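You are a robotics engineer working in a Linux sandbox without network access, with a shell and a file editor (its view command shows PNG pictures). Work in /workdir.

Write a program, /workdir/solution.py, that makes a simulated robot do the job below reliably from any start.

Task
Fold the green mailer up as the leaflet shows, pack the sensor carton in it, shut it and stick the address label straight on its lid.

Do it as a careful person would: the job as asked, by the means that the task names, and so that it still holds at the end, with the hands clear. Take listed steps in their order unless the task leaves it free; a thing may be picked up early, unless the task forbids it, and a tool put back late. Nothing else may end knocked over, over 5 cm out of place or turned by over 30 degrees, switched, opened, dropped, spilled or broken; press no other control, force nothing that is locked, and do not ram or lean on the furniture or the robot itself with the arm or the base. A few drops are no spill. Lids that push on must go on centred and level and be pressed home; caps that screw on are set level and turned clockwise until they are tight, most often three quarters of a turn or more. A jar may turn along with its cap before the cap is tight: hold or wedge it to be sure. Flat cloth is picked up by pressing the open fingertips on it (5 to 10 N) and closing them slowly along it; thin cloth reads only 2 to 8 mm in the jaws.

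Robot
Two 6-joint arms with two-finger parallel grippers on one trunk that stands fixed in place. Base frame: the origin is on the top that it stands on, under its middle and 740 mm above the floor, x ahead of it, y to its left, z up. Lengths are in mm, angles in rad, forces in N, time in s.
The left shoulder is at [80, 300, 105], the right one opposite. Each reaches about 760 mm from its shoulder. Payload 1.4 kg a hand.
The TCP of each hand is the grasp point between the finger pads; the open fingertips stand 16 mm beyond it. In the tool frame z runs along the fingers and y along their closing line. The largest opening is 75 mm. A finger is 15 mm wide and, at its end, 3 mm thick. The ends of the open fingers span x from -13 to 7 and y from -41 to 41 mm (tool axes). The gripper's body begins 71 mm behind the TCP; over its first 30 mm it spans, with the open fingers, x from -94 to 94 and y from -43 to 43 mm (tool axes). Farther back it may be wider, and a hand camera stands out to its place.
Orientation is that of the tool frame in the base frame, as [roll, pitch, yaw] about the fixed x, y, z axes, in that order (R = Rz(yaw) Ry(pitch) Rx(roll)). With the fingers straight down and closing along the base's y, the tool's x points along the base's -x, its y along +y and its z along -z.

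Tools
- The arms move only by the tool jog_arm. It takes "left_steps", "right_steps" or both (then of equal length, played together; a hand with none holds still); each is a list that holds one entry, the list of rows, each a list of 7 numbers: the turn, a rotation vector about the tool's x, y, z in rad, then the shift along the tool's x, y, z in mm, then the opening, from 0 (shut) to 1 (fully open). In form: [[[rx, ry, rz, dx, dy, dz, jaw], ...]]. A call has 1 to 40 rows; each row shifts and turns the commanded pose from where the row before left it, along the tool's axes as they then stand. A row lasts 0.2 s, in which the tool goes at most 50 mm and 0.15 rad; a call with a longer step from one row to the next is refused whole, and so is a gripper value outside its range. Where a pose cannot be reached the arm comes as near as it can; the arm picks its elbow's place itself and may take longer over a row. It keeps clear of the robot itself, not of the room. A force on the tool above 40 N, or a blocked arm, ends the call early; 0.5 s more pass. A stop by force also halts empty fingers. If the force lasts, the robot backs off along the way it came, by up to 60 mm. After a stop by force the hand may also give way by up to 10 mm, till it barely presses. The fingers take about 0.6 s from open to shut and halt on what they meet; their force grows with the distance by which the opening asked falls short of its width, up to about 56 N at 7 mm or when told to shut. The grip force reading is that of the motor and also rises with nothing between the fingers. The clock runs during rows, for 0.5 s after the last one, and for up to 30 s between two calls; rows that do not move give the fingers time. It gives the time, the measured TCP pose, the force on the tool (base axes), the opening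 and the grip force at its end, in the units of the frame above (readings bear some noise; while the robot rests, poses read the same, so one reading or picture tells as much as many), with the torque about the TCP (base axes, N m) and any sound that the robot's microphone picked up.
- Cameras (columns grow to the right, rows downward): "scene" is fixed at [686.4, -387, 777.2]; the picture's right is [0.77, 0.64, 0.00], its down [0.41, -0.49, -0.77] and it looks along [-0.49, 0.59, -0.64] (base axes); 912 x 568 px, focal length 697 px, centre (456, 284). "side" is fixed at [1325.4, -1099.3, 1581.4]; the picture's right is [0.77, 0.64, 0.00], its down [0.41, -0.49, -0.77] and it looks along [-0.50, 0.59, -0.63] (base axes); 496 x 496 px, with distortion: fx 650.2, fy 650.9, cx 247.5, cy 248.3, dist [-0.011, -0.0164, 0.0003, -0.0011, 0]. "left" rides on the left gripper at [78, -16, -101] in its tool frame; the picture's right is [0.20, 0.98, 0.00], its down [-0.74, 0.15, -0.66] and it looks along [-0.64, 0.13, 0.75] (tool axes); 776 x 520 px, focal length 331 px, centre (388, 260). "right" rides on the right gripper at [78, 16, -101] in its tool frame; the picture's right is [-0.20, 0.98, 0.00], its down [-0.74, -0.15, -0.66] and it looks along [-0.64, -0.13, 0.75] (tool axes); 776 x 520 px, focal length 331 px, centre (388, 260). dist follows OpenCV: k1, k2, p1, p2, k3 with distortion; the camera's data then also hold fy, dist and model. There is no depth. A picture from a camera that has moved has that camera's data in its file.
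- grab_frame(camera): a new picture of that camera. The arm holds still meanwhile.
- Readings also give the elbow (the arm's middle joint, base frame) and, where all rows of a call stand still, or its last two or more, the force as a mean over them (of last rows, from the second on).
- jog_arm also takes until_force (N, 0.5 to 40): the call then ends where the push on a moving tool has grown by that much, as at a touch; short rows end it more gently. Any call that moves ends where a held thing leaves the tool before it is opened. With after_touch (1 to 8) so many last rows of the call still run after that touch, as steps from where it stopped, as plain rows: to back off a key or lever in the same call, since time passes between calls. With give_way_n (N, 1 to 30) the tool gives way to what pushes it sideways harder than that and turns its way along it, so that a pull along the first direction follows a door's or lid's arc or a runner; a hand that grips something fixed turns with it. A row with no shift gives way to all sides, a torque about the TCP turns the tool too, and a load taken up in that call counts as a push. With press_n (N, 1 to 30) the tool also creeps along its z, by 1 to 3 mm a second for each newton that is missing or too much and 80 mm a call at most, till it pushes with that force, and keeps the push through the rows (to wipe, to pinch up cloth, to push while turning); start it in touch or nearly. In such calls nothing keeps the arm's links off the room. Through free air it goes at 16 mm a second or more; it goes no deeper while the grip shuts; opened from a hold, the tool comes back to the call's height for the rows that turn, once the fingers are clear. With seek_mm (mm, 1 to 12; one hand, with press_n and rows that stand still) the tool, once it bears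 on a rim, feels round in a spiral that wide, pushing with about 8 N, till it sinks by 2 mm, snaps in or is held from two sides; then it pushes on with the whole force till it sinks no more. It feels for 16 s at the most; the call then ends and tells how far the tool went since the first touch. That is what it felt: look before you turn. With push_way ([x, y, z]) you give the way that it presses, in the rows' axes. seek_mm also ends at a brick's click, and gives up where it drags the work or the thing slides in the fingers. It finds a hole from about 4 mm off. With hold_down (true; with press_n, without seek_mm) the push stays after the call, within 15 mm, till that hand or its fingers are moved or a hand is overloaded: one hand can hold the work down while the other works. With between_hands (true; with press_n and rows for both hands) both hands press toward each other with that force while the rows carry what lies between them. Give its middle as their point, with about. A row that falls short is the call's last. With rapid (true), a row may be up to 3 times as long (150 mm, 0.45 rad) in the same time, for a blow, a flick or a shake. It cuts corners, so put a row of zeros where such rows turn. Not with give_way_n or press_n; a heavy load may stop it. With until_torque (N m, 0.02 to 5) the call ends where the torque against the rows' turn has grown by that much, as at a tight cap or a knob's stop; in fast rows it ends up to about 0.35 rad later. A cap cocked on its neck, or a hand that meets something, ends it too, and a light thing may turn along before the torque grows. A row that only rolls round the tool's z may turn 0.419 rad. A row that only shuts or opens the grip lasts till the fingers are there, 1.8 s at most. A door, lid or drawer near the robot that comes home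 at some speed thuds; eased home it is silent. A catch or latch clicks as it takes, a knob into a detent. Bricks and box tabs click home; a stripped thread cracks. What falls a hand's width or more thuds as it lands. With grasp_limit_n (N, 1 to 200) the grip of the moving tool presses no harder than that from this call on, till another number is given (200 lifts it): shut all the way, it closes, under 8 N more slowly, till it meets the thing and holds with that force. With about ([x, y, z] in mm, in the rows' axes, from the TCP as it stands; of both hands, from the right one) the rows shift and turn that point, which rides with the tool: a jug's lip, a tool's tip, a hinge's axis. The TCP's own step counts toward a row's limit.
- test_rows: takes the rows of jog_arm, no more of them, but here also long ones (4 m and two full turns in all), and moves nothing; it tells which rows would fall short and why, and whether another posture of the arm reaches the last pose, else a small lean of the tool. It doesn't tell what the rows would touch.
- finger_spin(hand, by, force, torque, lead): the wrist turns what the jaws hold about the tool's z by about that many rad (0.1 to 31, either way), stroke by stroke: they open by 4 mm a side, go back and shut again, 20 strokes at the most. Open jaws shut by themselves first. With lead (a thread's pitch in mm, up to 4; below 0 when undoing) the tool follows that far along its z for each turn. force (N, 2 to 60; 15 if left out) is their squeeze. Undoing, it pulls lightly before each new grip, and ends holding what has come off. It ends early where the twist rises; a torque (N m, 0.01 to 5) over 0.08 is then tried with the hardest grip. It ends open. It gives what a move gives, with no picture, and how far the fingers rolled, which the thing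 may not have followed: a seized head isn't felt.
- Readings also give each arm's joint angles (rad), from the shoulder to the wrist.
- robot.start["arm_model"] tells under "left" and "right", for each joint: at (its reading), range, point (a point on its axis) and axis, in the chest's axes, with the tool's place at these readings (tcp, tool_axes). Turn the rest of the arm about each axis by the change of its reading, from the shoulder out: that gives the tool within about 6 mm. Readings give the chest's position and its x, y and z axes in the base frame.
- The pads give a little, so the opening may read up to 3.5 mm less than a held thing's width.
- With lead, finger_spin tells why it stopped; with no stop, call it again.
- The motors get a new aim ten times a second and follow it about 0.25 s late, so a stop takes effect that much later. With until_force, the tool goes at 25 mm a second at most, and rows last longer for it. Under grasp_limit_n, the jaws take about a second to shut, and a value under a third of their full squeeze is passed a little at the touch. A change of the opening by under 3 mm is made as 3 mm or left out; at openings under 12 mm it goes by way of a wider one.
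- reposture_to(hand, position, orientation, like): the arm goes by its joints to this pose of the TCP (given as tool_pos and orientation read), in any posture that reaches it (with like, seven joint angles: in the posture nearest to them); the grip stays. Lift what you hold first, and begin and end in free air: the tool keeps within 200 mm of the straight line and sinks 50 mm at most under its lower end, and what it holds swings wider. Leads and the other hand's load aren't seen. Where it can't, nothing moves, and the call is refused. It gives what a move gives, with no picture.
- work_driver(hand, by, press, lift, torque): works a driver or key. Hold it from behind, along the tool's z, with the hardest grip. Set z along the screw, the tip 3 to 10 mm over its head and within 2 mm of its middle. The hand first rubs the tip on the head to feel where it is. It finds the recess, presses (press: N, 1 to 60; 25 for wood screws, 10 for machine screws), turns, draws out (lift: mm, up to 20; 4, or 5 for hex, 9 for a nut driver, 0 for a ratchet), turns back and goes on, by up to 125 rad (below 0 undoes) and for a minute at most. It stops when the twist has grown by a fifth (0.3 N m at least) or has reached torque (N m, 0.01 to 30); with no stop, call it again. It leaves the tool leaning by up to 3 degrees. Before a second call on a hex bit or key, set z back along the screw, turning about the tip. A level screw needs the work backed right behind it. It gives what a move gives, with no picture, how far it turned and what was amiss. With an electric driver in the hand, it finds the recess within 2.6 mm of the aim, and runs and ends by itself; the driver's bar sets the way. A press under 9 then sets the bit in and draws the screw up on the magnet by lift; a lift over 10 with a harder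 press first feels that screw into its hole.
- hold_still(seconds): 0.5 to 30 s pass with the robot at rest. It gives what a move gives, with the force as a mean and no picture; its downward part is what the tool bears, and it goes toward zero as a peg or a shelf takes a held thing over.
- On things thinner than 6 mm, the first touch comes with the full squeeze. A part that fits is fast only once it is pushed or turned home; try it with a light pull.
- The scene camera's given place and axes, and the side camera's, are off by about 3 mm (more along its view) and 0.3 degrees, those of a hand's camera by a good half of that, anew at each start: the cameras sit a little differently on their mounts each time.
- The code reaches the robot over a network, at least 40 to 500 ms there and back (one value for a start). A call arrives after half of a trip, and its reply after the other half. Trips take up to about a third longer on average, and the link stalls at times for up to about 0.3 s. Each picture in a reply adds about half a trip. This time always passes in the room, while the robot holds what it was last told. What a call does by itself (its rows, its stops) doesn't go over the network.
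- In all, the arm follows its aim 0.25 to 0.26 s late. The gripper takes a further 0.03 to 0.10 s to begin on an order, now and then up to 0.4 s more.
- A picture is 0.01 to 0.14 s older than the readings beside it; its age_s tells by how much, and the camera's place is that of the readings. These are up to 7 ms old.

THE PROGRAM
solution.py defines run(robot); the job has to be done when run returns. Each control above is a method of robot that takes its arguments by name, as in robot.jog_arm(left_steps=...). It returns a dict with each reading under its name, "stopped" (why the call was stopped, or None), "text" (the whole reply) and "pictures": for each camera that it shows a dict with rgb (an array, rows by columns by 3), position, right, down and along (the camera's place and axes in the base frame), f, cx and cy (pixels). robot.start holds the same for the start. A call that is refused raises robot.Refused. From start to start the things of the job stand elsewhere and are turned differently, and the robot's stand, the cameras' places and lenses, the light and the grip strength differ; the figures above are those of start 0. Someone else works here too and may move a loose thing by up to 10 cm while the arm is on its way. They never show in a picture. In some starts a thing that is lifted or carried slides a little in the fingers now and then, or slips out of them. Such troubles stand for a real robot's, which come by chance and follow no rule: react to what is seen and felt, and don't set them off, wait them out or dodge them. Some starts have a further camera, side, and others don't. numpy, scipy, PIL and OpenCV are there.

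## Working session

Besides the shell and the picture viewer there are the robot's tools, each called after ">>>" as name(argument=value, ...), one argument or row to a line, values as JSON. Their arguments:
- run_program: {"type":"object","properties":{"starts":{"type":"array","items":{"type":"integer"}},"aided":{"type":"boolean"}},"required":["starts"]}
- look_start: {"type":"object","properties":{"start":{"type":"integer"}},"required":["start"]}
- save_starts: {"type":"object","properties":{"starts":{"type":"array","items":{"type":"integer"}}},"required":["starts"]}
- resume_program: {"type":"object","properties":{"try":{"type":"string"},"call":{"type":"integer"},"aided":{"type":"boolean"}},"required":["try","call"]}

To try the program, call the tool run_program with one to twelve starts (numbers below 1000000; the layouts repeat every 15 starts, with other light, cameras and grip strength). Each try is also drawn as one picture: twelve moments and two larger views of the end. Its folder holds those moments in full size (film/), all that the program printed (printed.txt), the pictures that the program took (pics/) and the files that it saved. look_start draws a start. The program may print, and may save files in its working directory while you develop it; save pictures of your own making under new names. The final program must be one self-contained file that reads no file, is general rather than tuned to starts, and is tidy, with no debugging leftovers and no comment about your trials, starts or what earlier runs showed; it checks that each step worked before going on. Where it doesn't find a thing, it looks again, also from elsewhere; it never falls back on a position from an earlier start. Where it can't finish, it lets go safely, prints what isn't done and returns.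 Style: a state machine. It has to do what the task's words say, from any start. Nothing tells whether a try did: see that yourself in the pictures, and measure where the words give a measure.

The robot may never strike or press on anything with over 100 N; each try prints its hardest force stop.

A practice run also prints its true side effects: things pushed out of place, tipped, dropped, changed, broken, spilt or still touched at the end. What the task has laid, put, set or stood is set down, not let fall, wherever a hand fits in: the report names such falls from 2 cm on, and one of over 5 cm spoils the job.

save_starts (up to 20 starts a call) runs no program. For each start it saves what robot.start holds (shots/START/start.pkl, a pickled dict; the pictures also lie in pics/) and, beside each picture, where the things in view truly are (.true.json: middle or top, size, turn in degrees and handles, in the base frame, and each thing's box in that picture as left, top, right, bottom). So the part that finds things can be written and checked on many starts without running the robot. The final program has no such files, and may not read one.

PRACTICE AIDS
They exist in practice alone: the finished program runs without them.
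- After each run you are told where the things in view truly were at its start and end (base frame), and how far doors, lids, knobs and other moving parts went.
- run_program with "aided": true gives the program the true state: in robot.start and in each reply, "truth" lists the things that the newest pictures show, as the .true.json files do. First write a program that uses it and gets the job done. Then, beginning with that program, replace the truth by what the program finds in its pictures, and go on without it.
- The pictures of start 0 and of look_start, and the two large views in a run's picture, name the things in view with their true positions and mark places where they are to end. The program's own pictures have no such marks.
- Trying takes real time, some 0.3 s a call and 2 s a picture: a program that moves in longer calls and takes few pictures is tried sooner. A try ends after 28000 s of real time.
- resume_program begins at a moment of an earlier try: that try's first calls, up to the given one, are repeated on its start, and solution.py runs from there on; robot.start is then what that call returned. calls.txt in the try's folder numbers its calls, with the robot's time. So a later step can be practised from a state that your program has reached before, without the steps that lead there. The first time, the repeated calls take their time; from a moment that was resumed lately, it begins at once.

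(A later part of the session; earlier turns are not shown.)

```bash
cd /workdir; cat src/b_vision.py; cat dev/h.py dev/dj.py dev/dry.py dev/t21.py dev/t20.py dev/prim.py dev/mont.py
```

```text
from a_geom import *


# ---------------------------------------------------------------- pictures

MAST = [(vec(0, 0, 0), 900 * Z, 24), (vec(0, 0, 0), 60 * Z, 52)]


class View:
    """A picture with the readings that belong to it."""

    def __init__(self, camera, picture, readings):
        self.camera, self.readings, self.rgb = camera, readings, picture["rgb"]
        self.f, self.centre = picture["f"], vec(picture["cx"], picture["cy"]) - 0.5
        self.given = frame(picture["position"],
                           orthonormal(np.column_stack([picture[k] for k in ("right", "down", "along")])))
        self.pose = self.given
        self.smooth = cv2.GaussianBlur(self.rgb.astype(np.float32), (0, 0), 0.8)
        r, g, b = np.moveaxis(self.smooth, 2, 0)
        self.excess = np.minimum(g - r, 4 * (g - b) + 0.4 * g)
        self.green = self.excess / (g + r + 20)
        self.hidden = np.zeros(self.green.shape, np.uint8)

    def project(self, points):
        local = apply(inv(self.pose), points)
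        return self.centre + self.f * local[..., :2] / np.maximum(local[..., 2:], 1e-3)

    def rays(self, pixels):
        flat = (np.asarray(pixels, float) - self.centre) / self.f
        return np.concatenate([flat, np.ones(flat.shape[:-1] + (1,))], -1) @ self.pose[:3, :3].T

    def on_level(self, pixels, height):
        rays = self.rays(pixels)
        return self.pose[:3, 3] + rays * ((height - self.pose[2, 3]) / rays[..., 2:])

    def inside(self, pixels, border=3):
        size = vec(*self.green.shape[::-1])
        return ((pixels > border) & (pixels < size - 1 - border)).all(-1)

    def sample(self, image, pixels):
        return map_coordinates(image, [pixels[..., 1], pixels[..., 0]], order=1, mode="nearest")

    def free(self, pixels):
        return self.inside(pixels) & (self.sample(self.hidden, pixels) == 0)

    def hide(self, hulls):
        """Mark what the given convex bodies cover."""
        self.hidden[:] = 0
        for hull in hulls:
            depth = apply(inv(self.pose), hull)[:, 2] - 12
            near, far = hull[depth <= 0], hull[depth > 0]
            if not len(far):
                continue
            share = (depth[depth > 0][:, None] / (depth[depth > 0][:, None] - depth[depth <= 0]))[..., None]
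            cuts = (far[:, None] * (1 - share) + near * share).reshape(-1, 3)
            pixels = np.clip(self.project(np.vstack([far, cuts])), -2e4, 2e4).astype(np.int32)
            cv2.fillConvexPoly(self.hidden, cv2.convexHull(pixels), 255)
        self.hidden = cv2.dilate(self.hidden, np.ones((7, 7), np.uint8))

    def from_above(self, xs, ys, height, image):
        """`image` laid out on a level plane (rows by x, columns by y), and where that is really seen."""
        grid = np.stack([*np.meshgrid(xs, ys, indexing="ij"), np.full((len(xs), len(ys)), height)], -1)
        pixels = self.project(grid).astype(np.float32)
        return cv2.remap(image, pixels[..., 0], pixels[..., 1], cv2.INTER_LINEAR), self.free(pixels)

    def green_ends(self, pixels, normals, reach):
        """How far along each normal the green ends, nearest first; nan where it doesn't within reach."""
        steps = np.arange(-np.ceil(reach.max()) - 4, np.ceil(reach.max()) + 4.1, 1.0)
        line = pixels[:, None] + normals[:, None] * steps[:, None]
        excess, green, free = self.sample(self.excess, line), self.sample(self.green, line), self.free(line)
        fall = excess[:, 1:-3] - excess[:, 3:-1]
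        before, peak, after = fall[:, :-2], fall[:, 1:-1], fall[:, 2:]
        within = green[:, :-6]
        beyond = np.minimum(np.minimum(green[:, 4:-2], green[:, 5:-1]), green[:, 6:])
        good = ((peak >= before) & (peak > after) & (peak > 0.2 * excess[:, :-6]) & (within > 0.05)
                & (beyond < 0.5 * within) & free[:, :-6] & free[:, 6:])
        where = steps[3:-3] + 0.5 * (before - after) / np.minimum(before - 2 * peak + after, -1e-6)
        distance = np.where(good & (np.abs(where) < reach[:, None]), np.abs(where), np.inf)
        nearest = distance.argmin(1)[:, None]
        return np.where(np.isfinite(distance.min(1)), np.take_along_axis(where, nearest, 1)[:, 0], np.nan)


def find_table_edge(view):
    """How far ahead the table ends: the strongest change of colour along a line across the robot's front."""
    xs, ys = np.arange(250, 600, 2.0), np.arange(-450, 650, 5.0)
    colours, seen = view.from_above(xs, ys, 0, np.log(view.smooth + 15))
    seen &= view.from_above(xs, ys, 0, view.green)[0] < 0.04
    scores = np.zeros(len(xs))
    for i in range(10, len(xs) - 10):
        usable = seen[i - 10:i + 11].all(0)
        if usable.sum() > 25:
            scores[i] = min(np.linalg.norm(np.median(colours[i - k, usable] - colours[i + k, usable], 0))
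                            for k in (2, 5, 10))
    return xs[np.flatnonzero(scores > 0.6 * scores.max())[0]] + 2, scores.max()


def read_pose(readings, hand):
    return frame(readings[hand + "_tool_pos"],
                 Rotation.from_euler("xyz", readings[hand + "_orientation"]).as_matrix())


def read_joints(readings, hand):
    return np.array(readings[hand + "_joint angles"])[JOINTS]


class Tracker:
    """One Gaussian estimate of the arms' and cameras' errors and of the mailer's place and folds.

    Each picture updates it by fitting the cut edges of the mailer's panels to where the green ends.
    """

    def __init__(self, arms):
        self.arms, self.slots, mean, spread = arms, {}, [], []

        def add(name, sigmas, values=0.0):
            self.slots[name] = slice(len(mean), len(mean) + len(sigmas))
            mean.extend(np.broadcast_to(values, len(sigmas)))
            spread.extend(sigmas)

        for hand in HANDS:
            add((hand, "zero"), [0.012, 0.012, 0.012, 0.04, 0.04, 0.04])
            add((hand, "flex"), [1e-6, 0.002, 0.002, 0.006, 0.006, 1e-6], [0, 0.001, 0.001, 0.012, 0.012, 0])
            add((hand, "stand"), [5, 5, 2.5])
            add((hand, "mount"), [1.0, 1.0, 1.3, 0.003, 0.003, 0.003])
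        add(("scene", "mount"), [4, 4, 7, 0.007, 0.007, 0.007])
        add("jitter", [1e-3] * 6)
        add("base", [30, 30, 10])
        for name in CREASES:
            add(name, [0.2])
        self.x, self.P = np.array(mean, float), np.diag(np.square(spread))

    def __getitem__(self, name):
        return self.x[self.slots[name]]

    def reset(self, name, value, sigma):
        slot = self.slots[name]
        self.x[slot] = value
        self.P[slot, :] = self.P[:, slot] = 0
        self.P[slot, slot] = np.diag(np.broadcast_to(np.square(sigma), len(self[name])))

    def loosen(self, name, sigma):
        slot = self.slots[name]
        self.P[slot, slot] += np.diag(np.broadcast_to(np.square(sigma), len(self[name])))

    def sigma(self, name):
        return np.sqrt(np.diag(self.P)[self.slots[name]])

    def angle(self, name):
        return self[name][0]

    def base(self):
        x, y, yaw = self["base"]
        return frame((x, y, 0), rot(Z, yaw))

    def frames(self):
        return panel_frames(self.base(), {name: self.angle(name) for name in CREASES})

    def joint_errors(self, hand, q):
        return self[hand, "zero"] + self[hand, "flex"] * self.arms[hand].weight_torques(q)

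    def true_joints(self, readings, hand):
        q = self.arms[hand].solve(read_pose(readings, hand))
        q = read_joints(readings, hand) if q is None else q
        return q + self.joint_errors(hand, q)

    def true_pose(self, readings, hand):
        return frame(self[hand, "stand"]) @ self.arms[hand].pose(self.true_joints(readings, hand))

    def true_chain(self, hand, q):
        """Like Arm.chain, but where the arm truly is at joint readings q."""
        tool, points, axes = self.arms[hand].chain(q + self.joint_errors(hand, q))
        return frame(self[hand, "stand"]) @ tool, points + self[hand, "stand"], axes

    def joints_for(self, hand, T):
        """The joint readings at which the tool truly has pose T; None if there are none."""
        q = self.arms[hand].solve(frame(-self[hand, "stand"]) @ T)
        q = None if q is None else q - self.joint_errors(hand, q)
        return q if self.arms[hand].margin(q) > 0 else None

    def locate(self, view):
        """Set the view's camera pose; give how it moves (shift, turn about the origin) with the state."""
        twists = np.zeros((6, len(self.x)))
        camera, pose = view.camera, view.given
        if camera in HANDS:
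            q = self.true_joints(view.readings, camera)
            tool, points, axes = self.arms[camera].chain(q)
            pose = frame(self[camera, "stand"]) @ tool @ inv(read_pose(view.readings, camera)) @ pose
            joints = np.vstack([np.cross(points, axes).T, axes.T])
            twists[:, self.slots[camera, "zero"]] = joints
            twists[:, self.slots[camera, "flex"]] = joints * self.arms[camera].weight_torques(q)
            twists[:3, self.slots[camera, "stand"]] = np.eye(3)
        for name in ((camera, "mount"), "jitter"):
            pose = pose @ frame(self[name][:3], rotv(self[name][3:]))
            R = pose[:3, :3]
            twists[:, self.slots[name]] = np.block([[R, np.cross(pose[:3, 3], R.T).T], [np.zeros((3, 3)), R]])
        view.pose = pose
        return twists

    def hide_robot(self, view):
        hulls = []
        capsules = list(MAST)
        for hand, arm in self.arms.items():
            tool, points, _ = arm.chain(self.true_joints(view.readings, hand))
            stand = self[hand, "stand"]
            parts, links = arm.hand_parts(view.readings[hand + "_finger_gap"]), arm.links(points + stand)
            if hand == view.camera:
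                parts, links = parts[:5], links[:2]
            hulls += [apply(tool, part.corners) + stand for part in parts]
            capsules += links
        view.hide(hulls + [np.vstack([a + BALL * r, b + BALL * r]) for a, b, r in capsules])

    def edges(self, view, twists):
        """The cut edges that should show: pixels, outward normals, slopes by the state, panel names."""
        frames, eye = self.frames(), view.pose[:3, 3]
        spots, alongs, outs, beyonds, owners = [], [], [], [], []
        for i, (name, panel) in enumerate(PANELS.items()):
            T = frames[name]
            face = CARD if apply(inv(T), eye)[2] > CARD / 2 else 0.0
            spots.append(apply(T, panel.spots + face * Z))
            beyonds.append(apply(T, panel.spots + (CARD - face) * Z))
            outs.append(panel.normals @ T[:3, :3].T)
            alongs.append(np.cross(panel.normals, Z) @ T[:3, :3].T)
            owners.append(np.full(len(panel.spots), i))
        spots, alongs, outs, beyonds, owners = map(np.concatenate, (spots, alongs, outs, beyonds, owners))
        pixels = view.project(spots)
        tangents = view.project(spots + alongs * 0.1) - pixels
        normals = tangents[:, ::-1] * (1, -1) / (np.linalg.norm(tangents, axis=1)[:, None] + 1e-9)
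        spread = ((view.project(spots + outs * 0.1) - pixels) * normals).sum(1) * 10
        normals *= np.where(spread < 0, -1, 1)[:, None]
        cut_width = ((view.project(beyonds) - pixels) * normals).sum(1)
        local = apply(inv(view.pose), spots)
        keep = view.free(pixels) & (local[:, 2] > 25) & (np.abs(spread) > 0.15 * view.f / local[:, 2])
        for offset in (-3, 0, 5, 2):
            hits = panels_hit(frames, eye, eye + view.rays(pixels + offset * normals) * local[:, 2:])
            others = np.array([np.where(owners == i, np.inf, t) for i, t in enumerate(hits.values())]).min(0)
            keep &= others > 1 + (4 if offset > 0 else -1) / local[:, 2].clip(1)
        keep &= np.isinf(others) | (cut_width > 1.5)
        spots, pixels, normals, local, owners = (a[keep] for a in (spots, pixels, normals, local, owners))
        pull = np.c_[normals, -(normals * local[:, :2]).sum(1) / local[:, 2]] * view.f / local[:, 2:]
        pull = pull @ view.pose[:3, :3].T
        wrench = np.c_[pull, np.cross(spots, pull)]
        slopes = -wrench @ twists

        def turning(point, axis):
            return np.radians(wrench @ np.r_[np.cross(point, axis), axis])

        slopes[:, self.slots["base"]] = np.c_[pull[:, :2], turning(frames["base"][:3, 3], Z)]
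        names = list(PANELS)
        for i, name in enumerate(names):
            while name != "base":
                T, panel = frames[name], PANELS[name]
                slopes[owners == i, self.slots[name].start] = turning(
                    apply(T, panel.crease), T[:3, :3] @ panel.axis)[owners == i]
                name = panel.parent
        return pixels, normals, slopes, owners

    def fit(self, view, prior):
        """Pull the state onto the edges in the view; give the information gained and the edges' misses."""
        stiffness = np.linalg.inv(self.P)
        for share in (1, 1, 0.7, 0.5, 0.35, 0.25, 0.15, 0.1, 0.05, 0, 0, 0):
            pixels, normals, slopes, owners = self.edges(view, self.locate(view))
            if not len(pixels):
                return stiffness, np.zeros(0), owners
            reach = np.clip(share * 2.5 * np.sqrt(((slopes @ self.P) * slopes).sum(1)), 0, 70) + 3.5
            misses = view.green_ends(pixels, normals, reach)
            found = np.isfinite(misses)
            miss = np.nan_to_num(misses)
            weights = found / (1 + (miss / (reach / 3.5)) ** 2) / (1.5 ** 2 + (reach / 6) ** 2)
            information = stiffness + slopes.T @ (slopes * weights[:, None])
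            self.x += np.linalg.solve(information, slopes.T @ (weights * miss) - stiffness @ (self.x - prior))
        return information, misses, owners

    def update(self, view, tries=1):
        """Take a view in. Gives, for each panel, how many edge spots matched and how many should have."""
        self.reset("jitter", 0, [0.5, 0.5, 0.5, 0.002, 0.002, 0.002] if view.camera in HANDS
                   else [0.3, 0.3, 0.3, 0.0003, 0.0003, 0.0003])
        prior, random, results = self.x.copy(), np.random.default_rng(0), []
        self.locate(view)
        self.hide_robot(view)
        for attempt in range(tries):
            self.x = prior + (attempt > 0) * np.linalg.cholesky(self.P) @ random.standard_normal(len(prior))
            information, misses, owners = self.fit(view, prior)
            matched = np.abs(np.nan_to_num(misses, nan=9)) < 1.8
            score = matched.sum() - 0.5 * (~matched).sum() - (self.x - prior) @ np.linalg.solve(self.P, self.x - prior)
            results.append((score, self.x, information, matched, owners))
            if matched.size and matched.mean() > 0.9:
                break
        _, self.x, information, matched, owners = max(results, key=lambda result: result[0])
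        if matched.sum() >= 20 and matched.mean() > 0.6:
            P = np.linalg.inv(information)
            self.P = (P + P.T) / 2
        else:
            self.x, matched = prior, matched & False
        self.locate(view)
        return {name: vec(matched[owners == i].sum(), (owners == i).sum()) for i, name in enumerate(PANELS)}
< truncated lines 296-310 >
...t=4)
            scores = cv2.matchTemplate(evidence, shape, cv2.TM_CCORR) / shape.sum()
            i, j = np.unravel_index(scores.argmax(), scores.shape)
            best = max(best, (scores[i, j], xs[i + half], ys[j + half], (yaw + 180) % 360 - 180))
        self.reset("base", best[1:], [8, 8, 3])
        return best[0]
"""development harness: logging proxy, checkpoints, truth"""
import sys,os,pickle,glob,json,time
sys.path.insert(0,'/workdir/src')
from c_motion import *
np.set_printoptions(precision=1,suppress=True,linewidth=200)
TN={'front wall':'front','back wall':'back','lid':'lid','tuck flap':'tuck'}
for s_,w in ((1,'right'),(-1,'left')):
    TN.update({w+' front ear':('front ear',s_),w+' back ear':('back ear',s_),w+' outer wall':('outer',s_),w+' wall top':('top',s_),w+' inner wall':('inner',s_),w+' wing':('wing',s_)})
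def ab(n): return n[:2].upper() if isinstance(n,str) else ''.join(w[0] for w in n[0].split())+'+-'[n[1]<0]
class Proxy:
    def __init__(s,robot,model=None,calls=0):
        s.robot=robot; s.start=dict(robot.start); s.calls=calls; s.log=[]; s.truth={}; s.Refused=getattr(robot,'Refused',Exception); s.r=s.start; s.dry=getattr(robot,'dry',False) is True; s.tag=''
        if model: s.start['arm_model']=model
        s.note(s.start)
    def note(s,r):
        for t in r.get('truth') or []: s.truth[t['name'].replace('green mailer','').strip()]=t
    def __getattr__(s,n):
        def f(**a):
            r=getattr(s.robot,n)(**a); s.calls+=1; s.note(r)
            if n=='grab_frame': s.log.append(dict(tag=s.tag,cam=a['camera'],pic=r['pictures'][a['camera']],r={k:v for k,v in s.r.items() if k not in('pictures','text')},truth=list(s.truth.values()),call=s.calls))
            elif n!='test_rows':
                s.r=r; x=[l for l in r['text'].split('\n') if l and not l.startswith(('t:','left_','right_','chest','left joints','right joints'))]
                if x or r['stopped']: print('  TEXT',s.calls,r['stopped'],[l[:160] for l in x if l!=r['stopped']])
            return r
        return f
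    def save(s):
        if not s.dry: pickle.dump(s.log,open('log.pkl','wb'))
    def angles(s): return {TN[n]:t['now'] for n,t in s.truth.items() if n in TN}
    def base(s): t=s.truth['']; return vec(t['centre'][0],t['centre'][1],(t['yaw']-90+180)%360-180)
    def done(s,n):
        A=s.angles(); ok=lambda k:A.get(('outer',k),0)>88 and A.get(('top',k),0)>76 and A.get(('inner',k),0)>96
        return (ok(1) and ok(-1)) if n in('front','back') else not isinstance(n,str) and n[0]!='wing' and ok(n[1])
    def ang(s,*tag):
        print(*tag,' '.join(f"{ab(n)}={a:.0f}" for n,a in s.angles().items() if abs(a)>1.5 and not s.done(n)),'|',s.base(),s.truth['']['tilt'],'c%d'%s.calls,flush=True)
def adopt(c):
    """put the truth into the tracker"""
    p=c.robot; t=c.tracker
    if p.dry and getattr(c,'adopted',0): return
    c.adopted=1; b=p.base(); d=b-t['base']; d[2]=(d[2]+180)%360-180
    if abs(d[2])>90: b[2]+=180; d[2]=(d[2]+360)%360-180
    if np.abs(d).max()>1.5: t.reset('base',b,[1,1,.6])
    for n,a in p.angles().items(): t.reset(n,a,1 if abs(a)>1 else .2)
def see(c,*cams,tag=''):
    c.robot.tag=tag
    for cam in cams:
        v=c.view(cam)
        if not c.robot.dry: m=sum(c.tracker.update(v,3).values()); c.robot.log[-1]['tracker']=(c.tracker.x.copy(),c.tracker.P.copy()); print('  see',cam[0],m,end='')
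    print()
def checkpoint(c,name):
    p=c.robot
    if p.dry: return
    d={k:v for k,v in c.__dict__.items() if k not in('robot','readings','arms','tracker')}
    pickle.dump(dict(d=d,x=c.tracker.x,P=c.tracker.P,calls=p.calls,model=p.start['arm_model'],truth=p.truth,r={k:v for k,v in c.readings.items() if k!='pictures'}),open(f'ck_{name}.pkl','wb')); print('CHECKPOINT',name,p.calls)
def begin(robot,ck=None,start=None,calls=0,cls=None):
    cls=cls or Cell
    if ck:
        k=pickle.load(open(glob.glob('/workdir/runs/%s*/ck_%s.pkl'%ck)[0],'rb'))
        if getattr(robot,'dry',0) is True: robot.load(k['r'],k['model'],k['d']['aim'])
        p=Proxy(robot,k['model'],k['calls']); p.truth={**k['truth'],**({} if p.dry else p.truth)}; p.start={**k['r'],**p.start}; p.r=p.start
        c=cls(p); c.__dict__.update(k['d']); c.tracker.x,c.tracker.P=k['x'],k['P']; return c,p
    p=Proxy(robot,pickle.load(open(f'/workdir/shots/{start%15}/start.pkl','rb'))['arm_model'] if start is not None else None,calls); return cls(p),p
def show(c,h,tag='',pt=TIP):
    T=inv(c.tracker.base())@c.pose(h); print(' ',tag,h[0],apply(T,pt),'z',T[:3,2].round(2).tolist(),'F',vec(*c.readings[h+'_contact_force']),'gap',c.gap(h),'grip',c.readings[h+'_gripper_force'])
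from h import *
import d_fold,e_pack
def block(lo,hi,step=12):
    g=cuboid(*[np.linspace(a,b,int((b-a)/step)+2) for a,b in zip(lo,hi)])
    return g[(np.isclose(g,lo)|np.isclose(g,hi))[:,:2].any(1)|np.isclose(g[:,2],hi[2])]
class Dev:
    verbose=True; cheat=True
    def trace(s,tag,h=None,d=None):
        if d is not None: tag+=' '+''.join(str(d).replace('np.float64','').replace('array','').replace('.,',',').split())[:70]
        if h: T=inv(s.tracker.base())@s.pose(h); print(f"  {tag} {h[0]} {apply(T,TIP)} F{vec(*s.readings[h+'_contact_force']).round()} gap {s.gap(h):.1f}/{s.readings[h+'_gripper_force']:.0f}",end=' ')
        else: print(' ',tag,end=' ')
        if s.robot.dry: print()
        else: s.robot.ang()
    def look(s,*cams):
        p=s.robot
        if p.dry: return {n:vec(30,30) for n in PANELS}
        k=len(p.log); before=(s.tracker.x.copy(),s.tracker.P.copy()); m=super().look(*cams); p.log[k]['before']=before
        if s.verbose:
            e={n:s.tracker.angle(n)-a for n,a in p.angles().items()}; d=s.tracker['base']-p.base(); d[2]=(d[2]+180)%360-180
            print('   look',k,''.join(c[0] for c in cams),sum(m.values()).astype(int),'err',d,*[f'{ab(n)}{x:+.0f}' for n,x in e.items() if abs(x)>1.8],*[f'[{ab(n)}={s.tracker.angle(n):.0f}]' for n in CREASES if n not in e and abs(s.tracker.angle(n))>2])
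            if s.cheat and (np.abs(d).max()>7 or max(map(abs,e.values()))>6): print('   ADOPT'); s.tracker.x,s.tracker.P=before; adopt(s); d_fold.Folder.look(s,*cams)
        return m
    def aims(s,hand,steps):
        if s.robot.dry: steps=[Step(t.pose,t.gap) for t in steps]
        return super().aims(hand,steps)
    def choose(s,what,steps_of,options):
        try: return super().choose(what,steps_of,options)
        except Failed:
            import prim; prim.explain(s,steps_of,options); raise
    def truth_things(s):
        t=s.robot.truth; a,b=t['sensor carton'],t['address label']
        s.things['carton']=apply(frame(vec(*a['centre'])*(1,1,0),rot(Z,a['yaw'])),block((-58,-28,0),(58,28,32)))
        s.things['dispenser']=apply(frame(vec(*b['centre'])*(1,1,0),rot(Z,b['yaw']-90)),block((-98,-57,0),(20,57,75)))
class J(Dev,e_pack.Packer): pass
"""python3 dry.py [run prefix|sN] : runs exp.run on a kinematic stand-in"""
from h import *
import mont,io,contextlib
class Fake:
    dry=True
    def __init__(s,st,r={},truth=None):
        s.st=st; s.truth=truth; s.load({**st,**r},st['arm_model'])
    def load(s,r,model,aim=None):
        s.start={**r,'arm_model':model,'truth':s.truth}; s.r=dict(s.start); s.k={h:Arm(s.start,h) for h in HANDS}; s.T=dict(aim) if aim else {h:read_pose(s.r,h) for h in HANDS}; s.rows=0
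    def test_rows(s,**a): return {'text':''}
    def hold_still(s,**a): return dict(s.r,text='',stopped=None)
    def jog_arm(s,**a):
        s.r=dict(s.r,text='',stopped=None,truth=None); s.rows+=3+max(len(v[0]) for k,v in a.items() if 'steps' in k)
        for h in HANDS:
            q=read_joints(s.r,h)
            for r in a.get(h+'_steps',[[]])[0]:
                assert np.linalg.norm(r[:3])<.15 and np.linalg.norm(r[3:6])<50
                s.T[h]=s.T[h]@frame(r[3:6],rotv(r[:3])); q1=s.k[h].solve(s.T[h]); m=s.k[h].margin(q1); q=q if q1 is None else q1; s.r[h+'_finger_gap']=max(2.4,75*r[6])
                if m<-.03: print('  DRY short',h,q.round(2).tolist())
            s.r[h+'_tool_pos']=s.T[h][:3,3]; s.r[h+'_orientation']=Rotation.from_matrix(s.T[h][:3,:3]).as_euler('xyz'); s.r[h+'_joint angles']=np.insert(q,2,0)
        return s.r
    def grab_frame(s,camera): return {'pictures':{camera:s.st['pictures'][camera]}}
def fake(a):
    if a.startswith('s'):
        n=int(a[1:]); r={}; truth=json.load(open(glob.glob(f'/workdir/shots/{n}/pics/*scene*.true.json')[0]))
    else: l=mont.load(a)[-1]; r,truth=l['r'],l['truth']; n=int(glob.glob(f'/workdir/runs/{a}*')[0].split('start')[1])%15
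    return Fake(pickle.load(open(f'/workdir/shots/{n}/start.pkl','rb')),r,truth['things'] if isinstance(truth,dict) else truth)
if __name__=='__main__':
    import exp
    f=fake(sys.argv[1] if len(sys.argv)>1 else 's8'); t0=time.time(); exp.run(f); print('dry ok, robot s',f.rows*.2,'cpu',round(time.time()-t0,1))
from t20 import *
for edge,st in ((394,1),(345,2)):
  y=0
  print(edge,y,'pack',probe(edge,(edge-62,y,-180),TRAY,lambda c:c.pack(carton(c)),st,0))
  for low in (35,42): print(edge,y,'wing',low,probe(edge,(edge-62,0,-180),{**TRAY},lambda c:c.approach('w',c.wing_steps,c.wing_options(LEFT,low)),st,True))
from prim import *
import e_pack
TRAY={'front':89,'back':89,**{(n,s):a for n,a in LOCKED.items() for s in SIDES}}
def carton(c):
    a=c.robot.truth['sensor carton']; return frame(vec(*a['centre'])*(1,1,0),rot(Z,a['yaw']))
if __name__=='__main__':
  for edge,st in ((394,1),(345,2)):
    for y in (-50,0,50):
        print(edge,y,'pack',probe(edge,(edge-62,y,-180),TRAY,lambda c:c.pack(carton(c)),st))
        for h in HANDS: print(edge,y,'tuck',probe(edge,(edge-62,y,-180),TRAY,lambda c:(c.take(h,vec(edge-62,y,-180)),c.fold_tuck(115)),st,width=40))
        for h in HANDS:
          for low in (35,45): print(edge,y,'wing',low,probe(edge,(edge-62,y,-180),{**TRAY,'tuck':64},lambda c:c.approach('w',c.wing_steps,c.wing_options(h,low)),st))
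"""offline feasibility: a cell with a made-up state"""
from dj import *
from d_fold import *
import dry,io,contextlib
def cell(edge,place,folds,start=8,cls=J):
    c,p=begin(dry.fake(f's{start}'),cls=cls); c.truth_things(); c.table_edge=edge; t=c.tracker
    for h in HANDS: t.reset((h,'flex'),0,1e-6)
    t.reset('base',place,1)
    for n,a in folds.items(): t.reset(n,a,1)
    for h in HANDS:
        c.aim[h]=PARKING[h]; r=p.robot.r; p.robot.T[h]=PARKING[h]; r[h+'_joint angles']=np.insert(c.parking[h],2,0); r[h+'_tool_pos']=PARKING[h][:3,3]; r[h+'_orientation']=Rotation.from_matrix(PARKING[h][:3,:3]).as_euler('xyz')
    c.readings=p.robot.r
    return c
class Stop(Exception): pass
def fmt(d): return str(d).replace('np.float64','').replace(' ','')
def setq(c,h,step):
    r=c.robot.robot.r; c.aim[h]=step.pose; c.robot.robot.T[h]=step.pose; r[h+'_joint angles']=np.insert(c.planned_joints(h,step),2,0); r[h+'_tool_pos']=step.pose[:3,3]; r[h+'_orientation']=Rotation.from_matrix(step.pose[:3,:3]).as_euler('xyz'); r[h+'_finger_gap']=3; c.readings=r
class Probe(J):
    out=''; detail=False
    def approach(s,what,steps_of,options):
        r=s.ranked(steps_of,options,1)
        hold=what.startswith(('take','hold','brace'))
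        if s.detail and not(hold and r): explain(s,steps_of,options)
        s.out+=' '.join(f'{s.rate(h,steps_of(*d),-99):.0f} {h[0]} {fmt(d)[:s.width]}' for _,h,d in r) or '--'
        if hold and r:
            _,h,d=r[0]; st=list(steps_of(*d))[-1]; setq(s,h,st); s.holding[h]=lambda:0; s.out+=' || '
            if what.startswith('take'): B=st.frames['base']; s.tracker['base'][:]=(*B[:2,3],np.degrees(np.arctan2(B[1,0],B[0,0]))); s.tracker.reset('front',89,1); raise Held()
            if what.startswith('brace'): raise Held()
            return h,d
        raise Stop()
    def move(s,*a,**k): pass
    def trace(s,*a): pass
    def take(s,*a):
        try: J.take(s,*a)
        except Held: pass
    def brace(s,*a):
        try: super().brace(*a)
        except Held: pass
class Held(Exception): pass
def probe(edge,place,folds,f,start=8,detail=False,width=50):
    c=cell(edge,place,folds,start,Probe); t0=time.time(); c.detail=detail; c.width=width
    try: f(c)
    except Stop: pass
    except Failed as e: c.out+=str(e)
    return f'{c.out} [{time.time()-t0:.1f}s]'
PN=['tipA','tipB','rootA','rootB','rail','motor','stalk','cam']
def why(c,hand,step):
    q=c.planned_joints(hand,step)
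    if q is None: return -99,'far'
    arm=c.arms[hand]; mm=np.minimum(q-arm.limits[:,0],arm.limits[:,1]-q); res=[(np.degrees(mm.min())-3,'j%d'%mm.argmin())]
    tool,pts,_=c.tracker.true_chain(hand,q); fr=step.frames or c.tracker.frames(); ob=Obstacles(c,hand,step.frames,skip=step.touch)
    for pn,part in list(zip(PN,arm.hand_parts(step.gap)))[2:]:
        res.append((ob.over_table(apply(tool,part.cloud))+2,pn+'/table'))
        for n,P in PANELS.items():
            if n not in step.touch: res.append((part.distance(apply(inv(tool)@fr[n],P.cloud))+.5,pn+'/'+ab(n)))
        for n,cl in c.things.items():
            if n not in step.touch: res.append((part.distance(apply(inv(tool),cl))+.5,pn+'/'+n))
    for i,l in enumerate(arm.links(pts)[1:]): res.append((min(capsule_distance(ob.cloud,*l),ob.over_table(l[1])-l[2])+2,'link%d'%(i+1)))
    res.append((ob.clearances(q,step.gap)[2]-4.9,'robot'))
    o=opposite(hand)
    if o in c.holding:
        To=c.tracker.true_chain(o,c.joints(o))[0]
        for pn,part in zip(PN,arm.hand_parts(step.gap)):
            for on,op in zip(PN,c.arms[o].hand_parts(c.gap(o))): res.append((part.distance(apply(inv(tool)@To,op.cloud))-5,pn+'/o.'+on))
    return min(res)
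def explain(c,steps_of,options,n=4):
    out=[]
    for b,h,d in options:
        st=list(steps_of(*d)); out.append((min(c.rate(h,[s],-40) for s in st),h,d,st))
    for r,h,d,st in sorted(out,key=lambda o:-o[0])[:n]: print('    ',h[0],''.join(fmt(d).split())[:40],' '.join('%.0f:%s'%w if w[0]<12 else '.' for w in (why(c,h,s) for s in st)))
import sys,pickle,cv2,numpy as np,glob
def mont(ims,cols,w,out,tags=None):
    T=[]
    for i,im in enumerate(ims):
        h=int(w*520/776); s=min(w/im.shape[1],h/im.shape[0]); t=np.zeros((h,w,3),np.uint8)
        r=cv2.resize(im,None,fx=s,fy=s,interpolation=cv2.INTER_AREA if s<1 else cv2.INTER_CUBIC); t[:r.shape[0],:r.shape[1]]=r[:h,:w]
        cv2.putText(t,str(tags[i] if tags else i),(4,16),0,.55,(0,255,255),1,cv2.LINE_AA); T.append(t)
    while len(T)%cols: T.append(T[0]*0)
    cv2.imwrite(out,np.vstack([np.hstack(T[i:i+cols]) for i in range(0,len(T),cols)]))
def last(k=-1): return sorted(glob.glob('/workdir/runs/*'))[k]
def load(d=None):
    d=d or last()
    if not d.startswith('/'): d=glob.glob(f'/workdir/runs/{d}*')[0]
    return pickle.load(open(d+'/log.pkl','rb'))
if __name__=='__main__':
    a=sys.argv[1:]; L=load(a[0] if a and a[0]!='-' else None)
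    cols=int(a[1]) if len(a)>1 else 3; w=int(a[2]) if len(a)>2 else 500
    idx=eval(a[3]) if len(a)>3 else range(len(L))
    mont([np.ascontiguousarray(L[i]['pic']['rgb'][...,::-1]) for i in idx],cols,w,'/workdir/v/m.png',[f"{i} {L[i]['tag']}" for i in idx])
```

```bash
cd /workdir; ls runs | tail -8; ls runs/033*; ls runs/033*/film | head -20; ls v | head -50; tail -40 runs/033*/printed.txt
```

```text
026_start1
027_start1
028_start1
029_start1
030_start1
031_start1
032_start1
033_start1
calls.txt
ck_wings.pkl
film
film.png
log.pkl
pics
printed.txt
solution.py
00_679s.png
01_679s.png
02_715s.png
03_715s.png
04_733s.png
05_733s.png
06_764s.png
07_764s.png
08_768s.png
09_768s.png
10_770s.png
11_770s.png
flat.png
leaf.png
m.png
m0.png
m1.png
m2.png
rect.py
rect2.py
  wings {'left':('left',((-188,-110),-50,-1),35),'right':('right',((-188,110), l [  24.7 -402.5  144.2] F[-0.  0.  0.] gap 0.0/45  | [ 328.    5. -179.] 0 c296
   look 0 l [50 52] err [-2.4 -1.6 -0.1] [w-=2]
   look 1 r [73 78] err [-1.7 -0.3  0. ] [w-=2]
  step 2 l [ -58.4 -109.7  131.6] F[1. 1. 1.] gap 23.9/0  | [ 328.    5. -179.] 0 c301
   r [-57.7 109.6 135.6] F[0. 1. 0.] gap 23.9/0  | [ 328.    5. -179.] 0 c301
  step 3 l [ -58.5 -109.6  131.2] F[0. 0. 1.] gap 1.9/59  | [ 326.    6. -180.] 0 c302
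   r [-57.1 110.  133. ] F[ 1. -0.  1.] gap 1.9/59  | [ 326.    6. -180.] 0 c302
  step 7 l [-28.7 -88.5 131.6] F[ 0.  1. -0.] gap 1.9/59  | [326.   6. 179.] 0 c303
   r [-26.   87.5 133.3] F[-1. -3. -1.] gap 1.9/59  | [326.   6. 179.] 0 c303
  step 9 l [-21.9 -61.4 130.8] F[-0.  3. -1.] gap 10.8/2  | [328.  11. 179.] 0 c304
   r [-18.5  62.  132.3] F[-1. -3. -1.] gap 12.7/1  | [328.  11. 179.] 0 c304
  step 12 l [ 17.1 -41.  106.5] F[1. 0. 0.] gap 13.6/0  | [325.  57. 173.] 0 c307
   r [ 20.9  41.9 106.1] F[-0. -1.  0.] gap 12.7/0  | [325.  57. 173.] 0 c307
  step 14 l [ 10.9 -70.1 100.4] F[ 0. -1. -0.] gap 19.8/0  | [325.  57. 173.] 0 c311
   r [ 14.2  71.5 100. ] F[-1.  0.  1.] gap 19.5/0  | [325.  57. 173.] 0 c311
  step 15 l [ 47.5 -82.5 108.9] F[ 1. -1. -1.] gap 19.8/0  | [325.  57. 173.] 0 c312
   r [ 50.7  82.5 111.1] F[-1. -1. -0.] gap 19.5/0  | [325.  57. 173.] 0 c312
   look 6 slr [  0 272] err [  1.3 -52.3   8. ] LI+34 [w+=88] [w-=88]
   ADOPT
  wings  | [325.  57. 173.] 0 c318
CHECKPOINT wings 318
```

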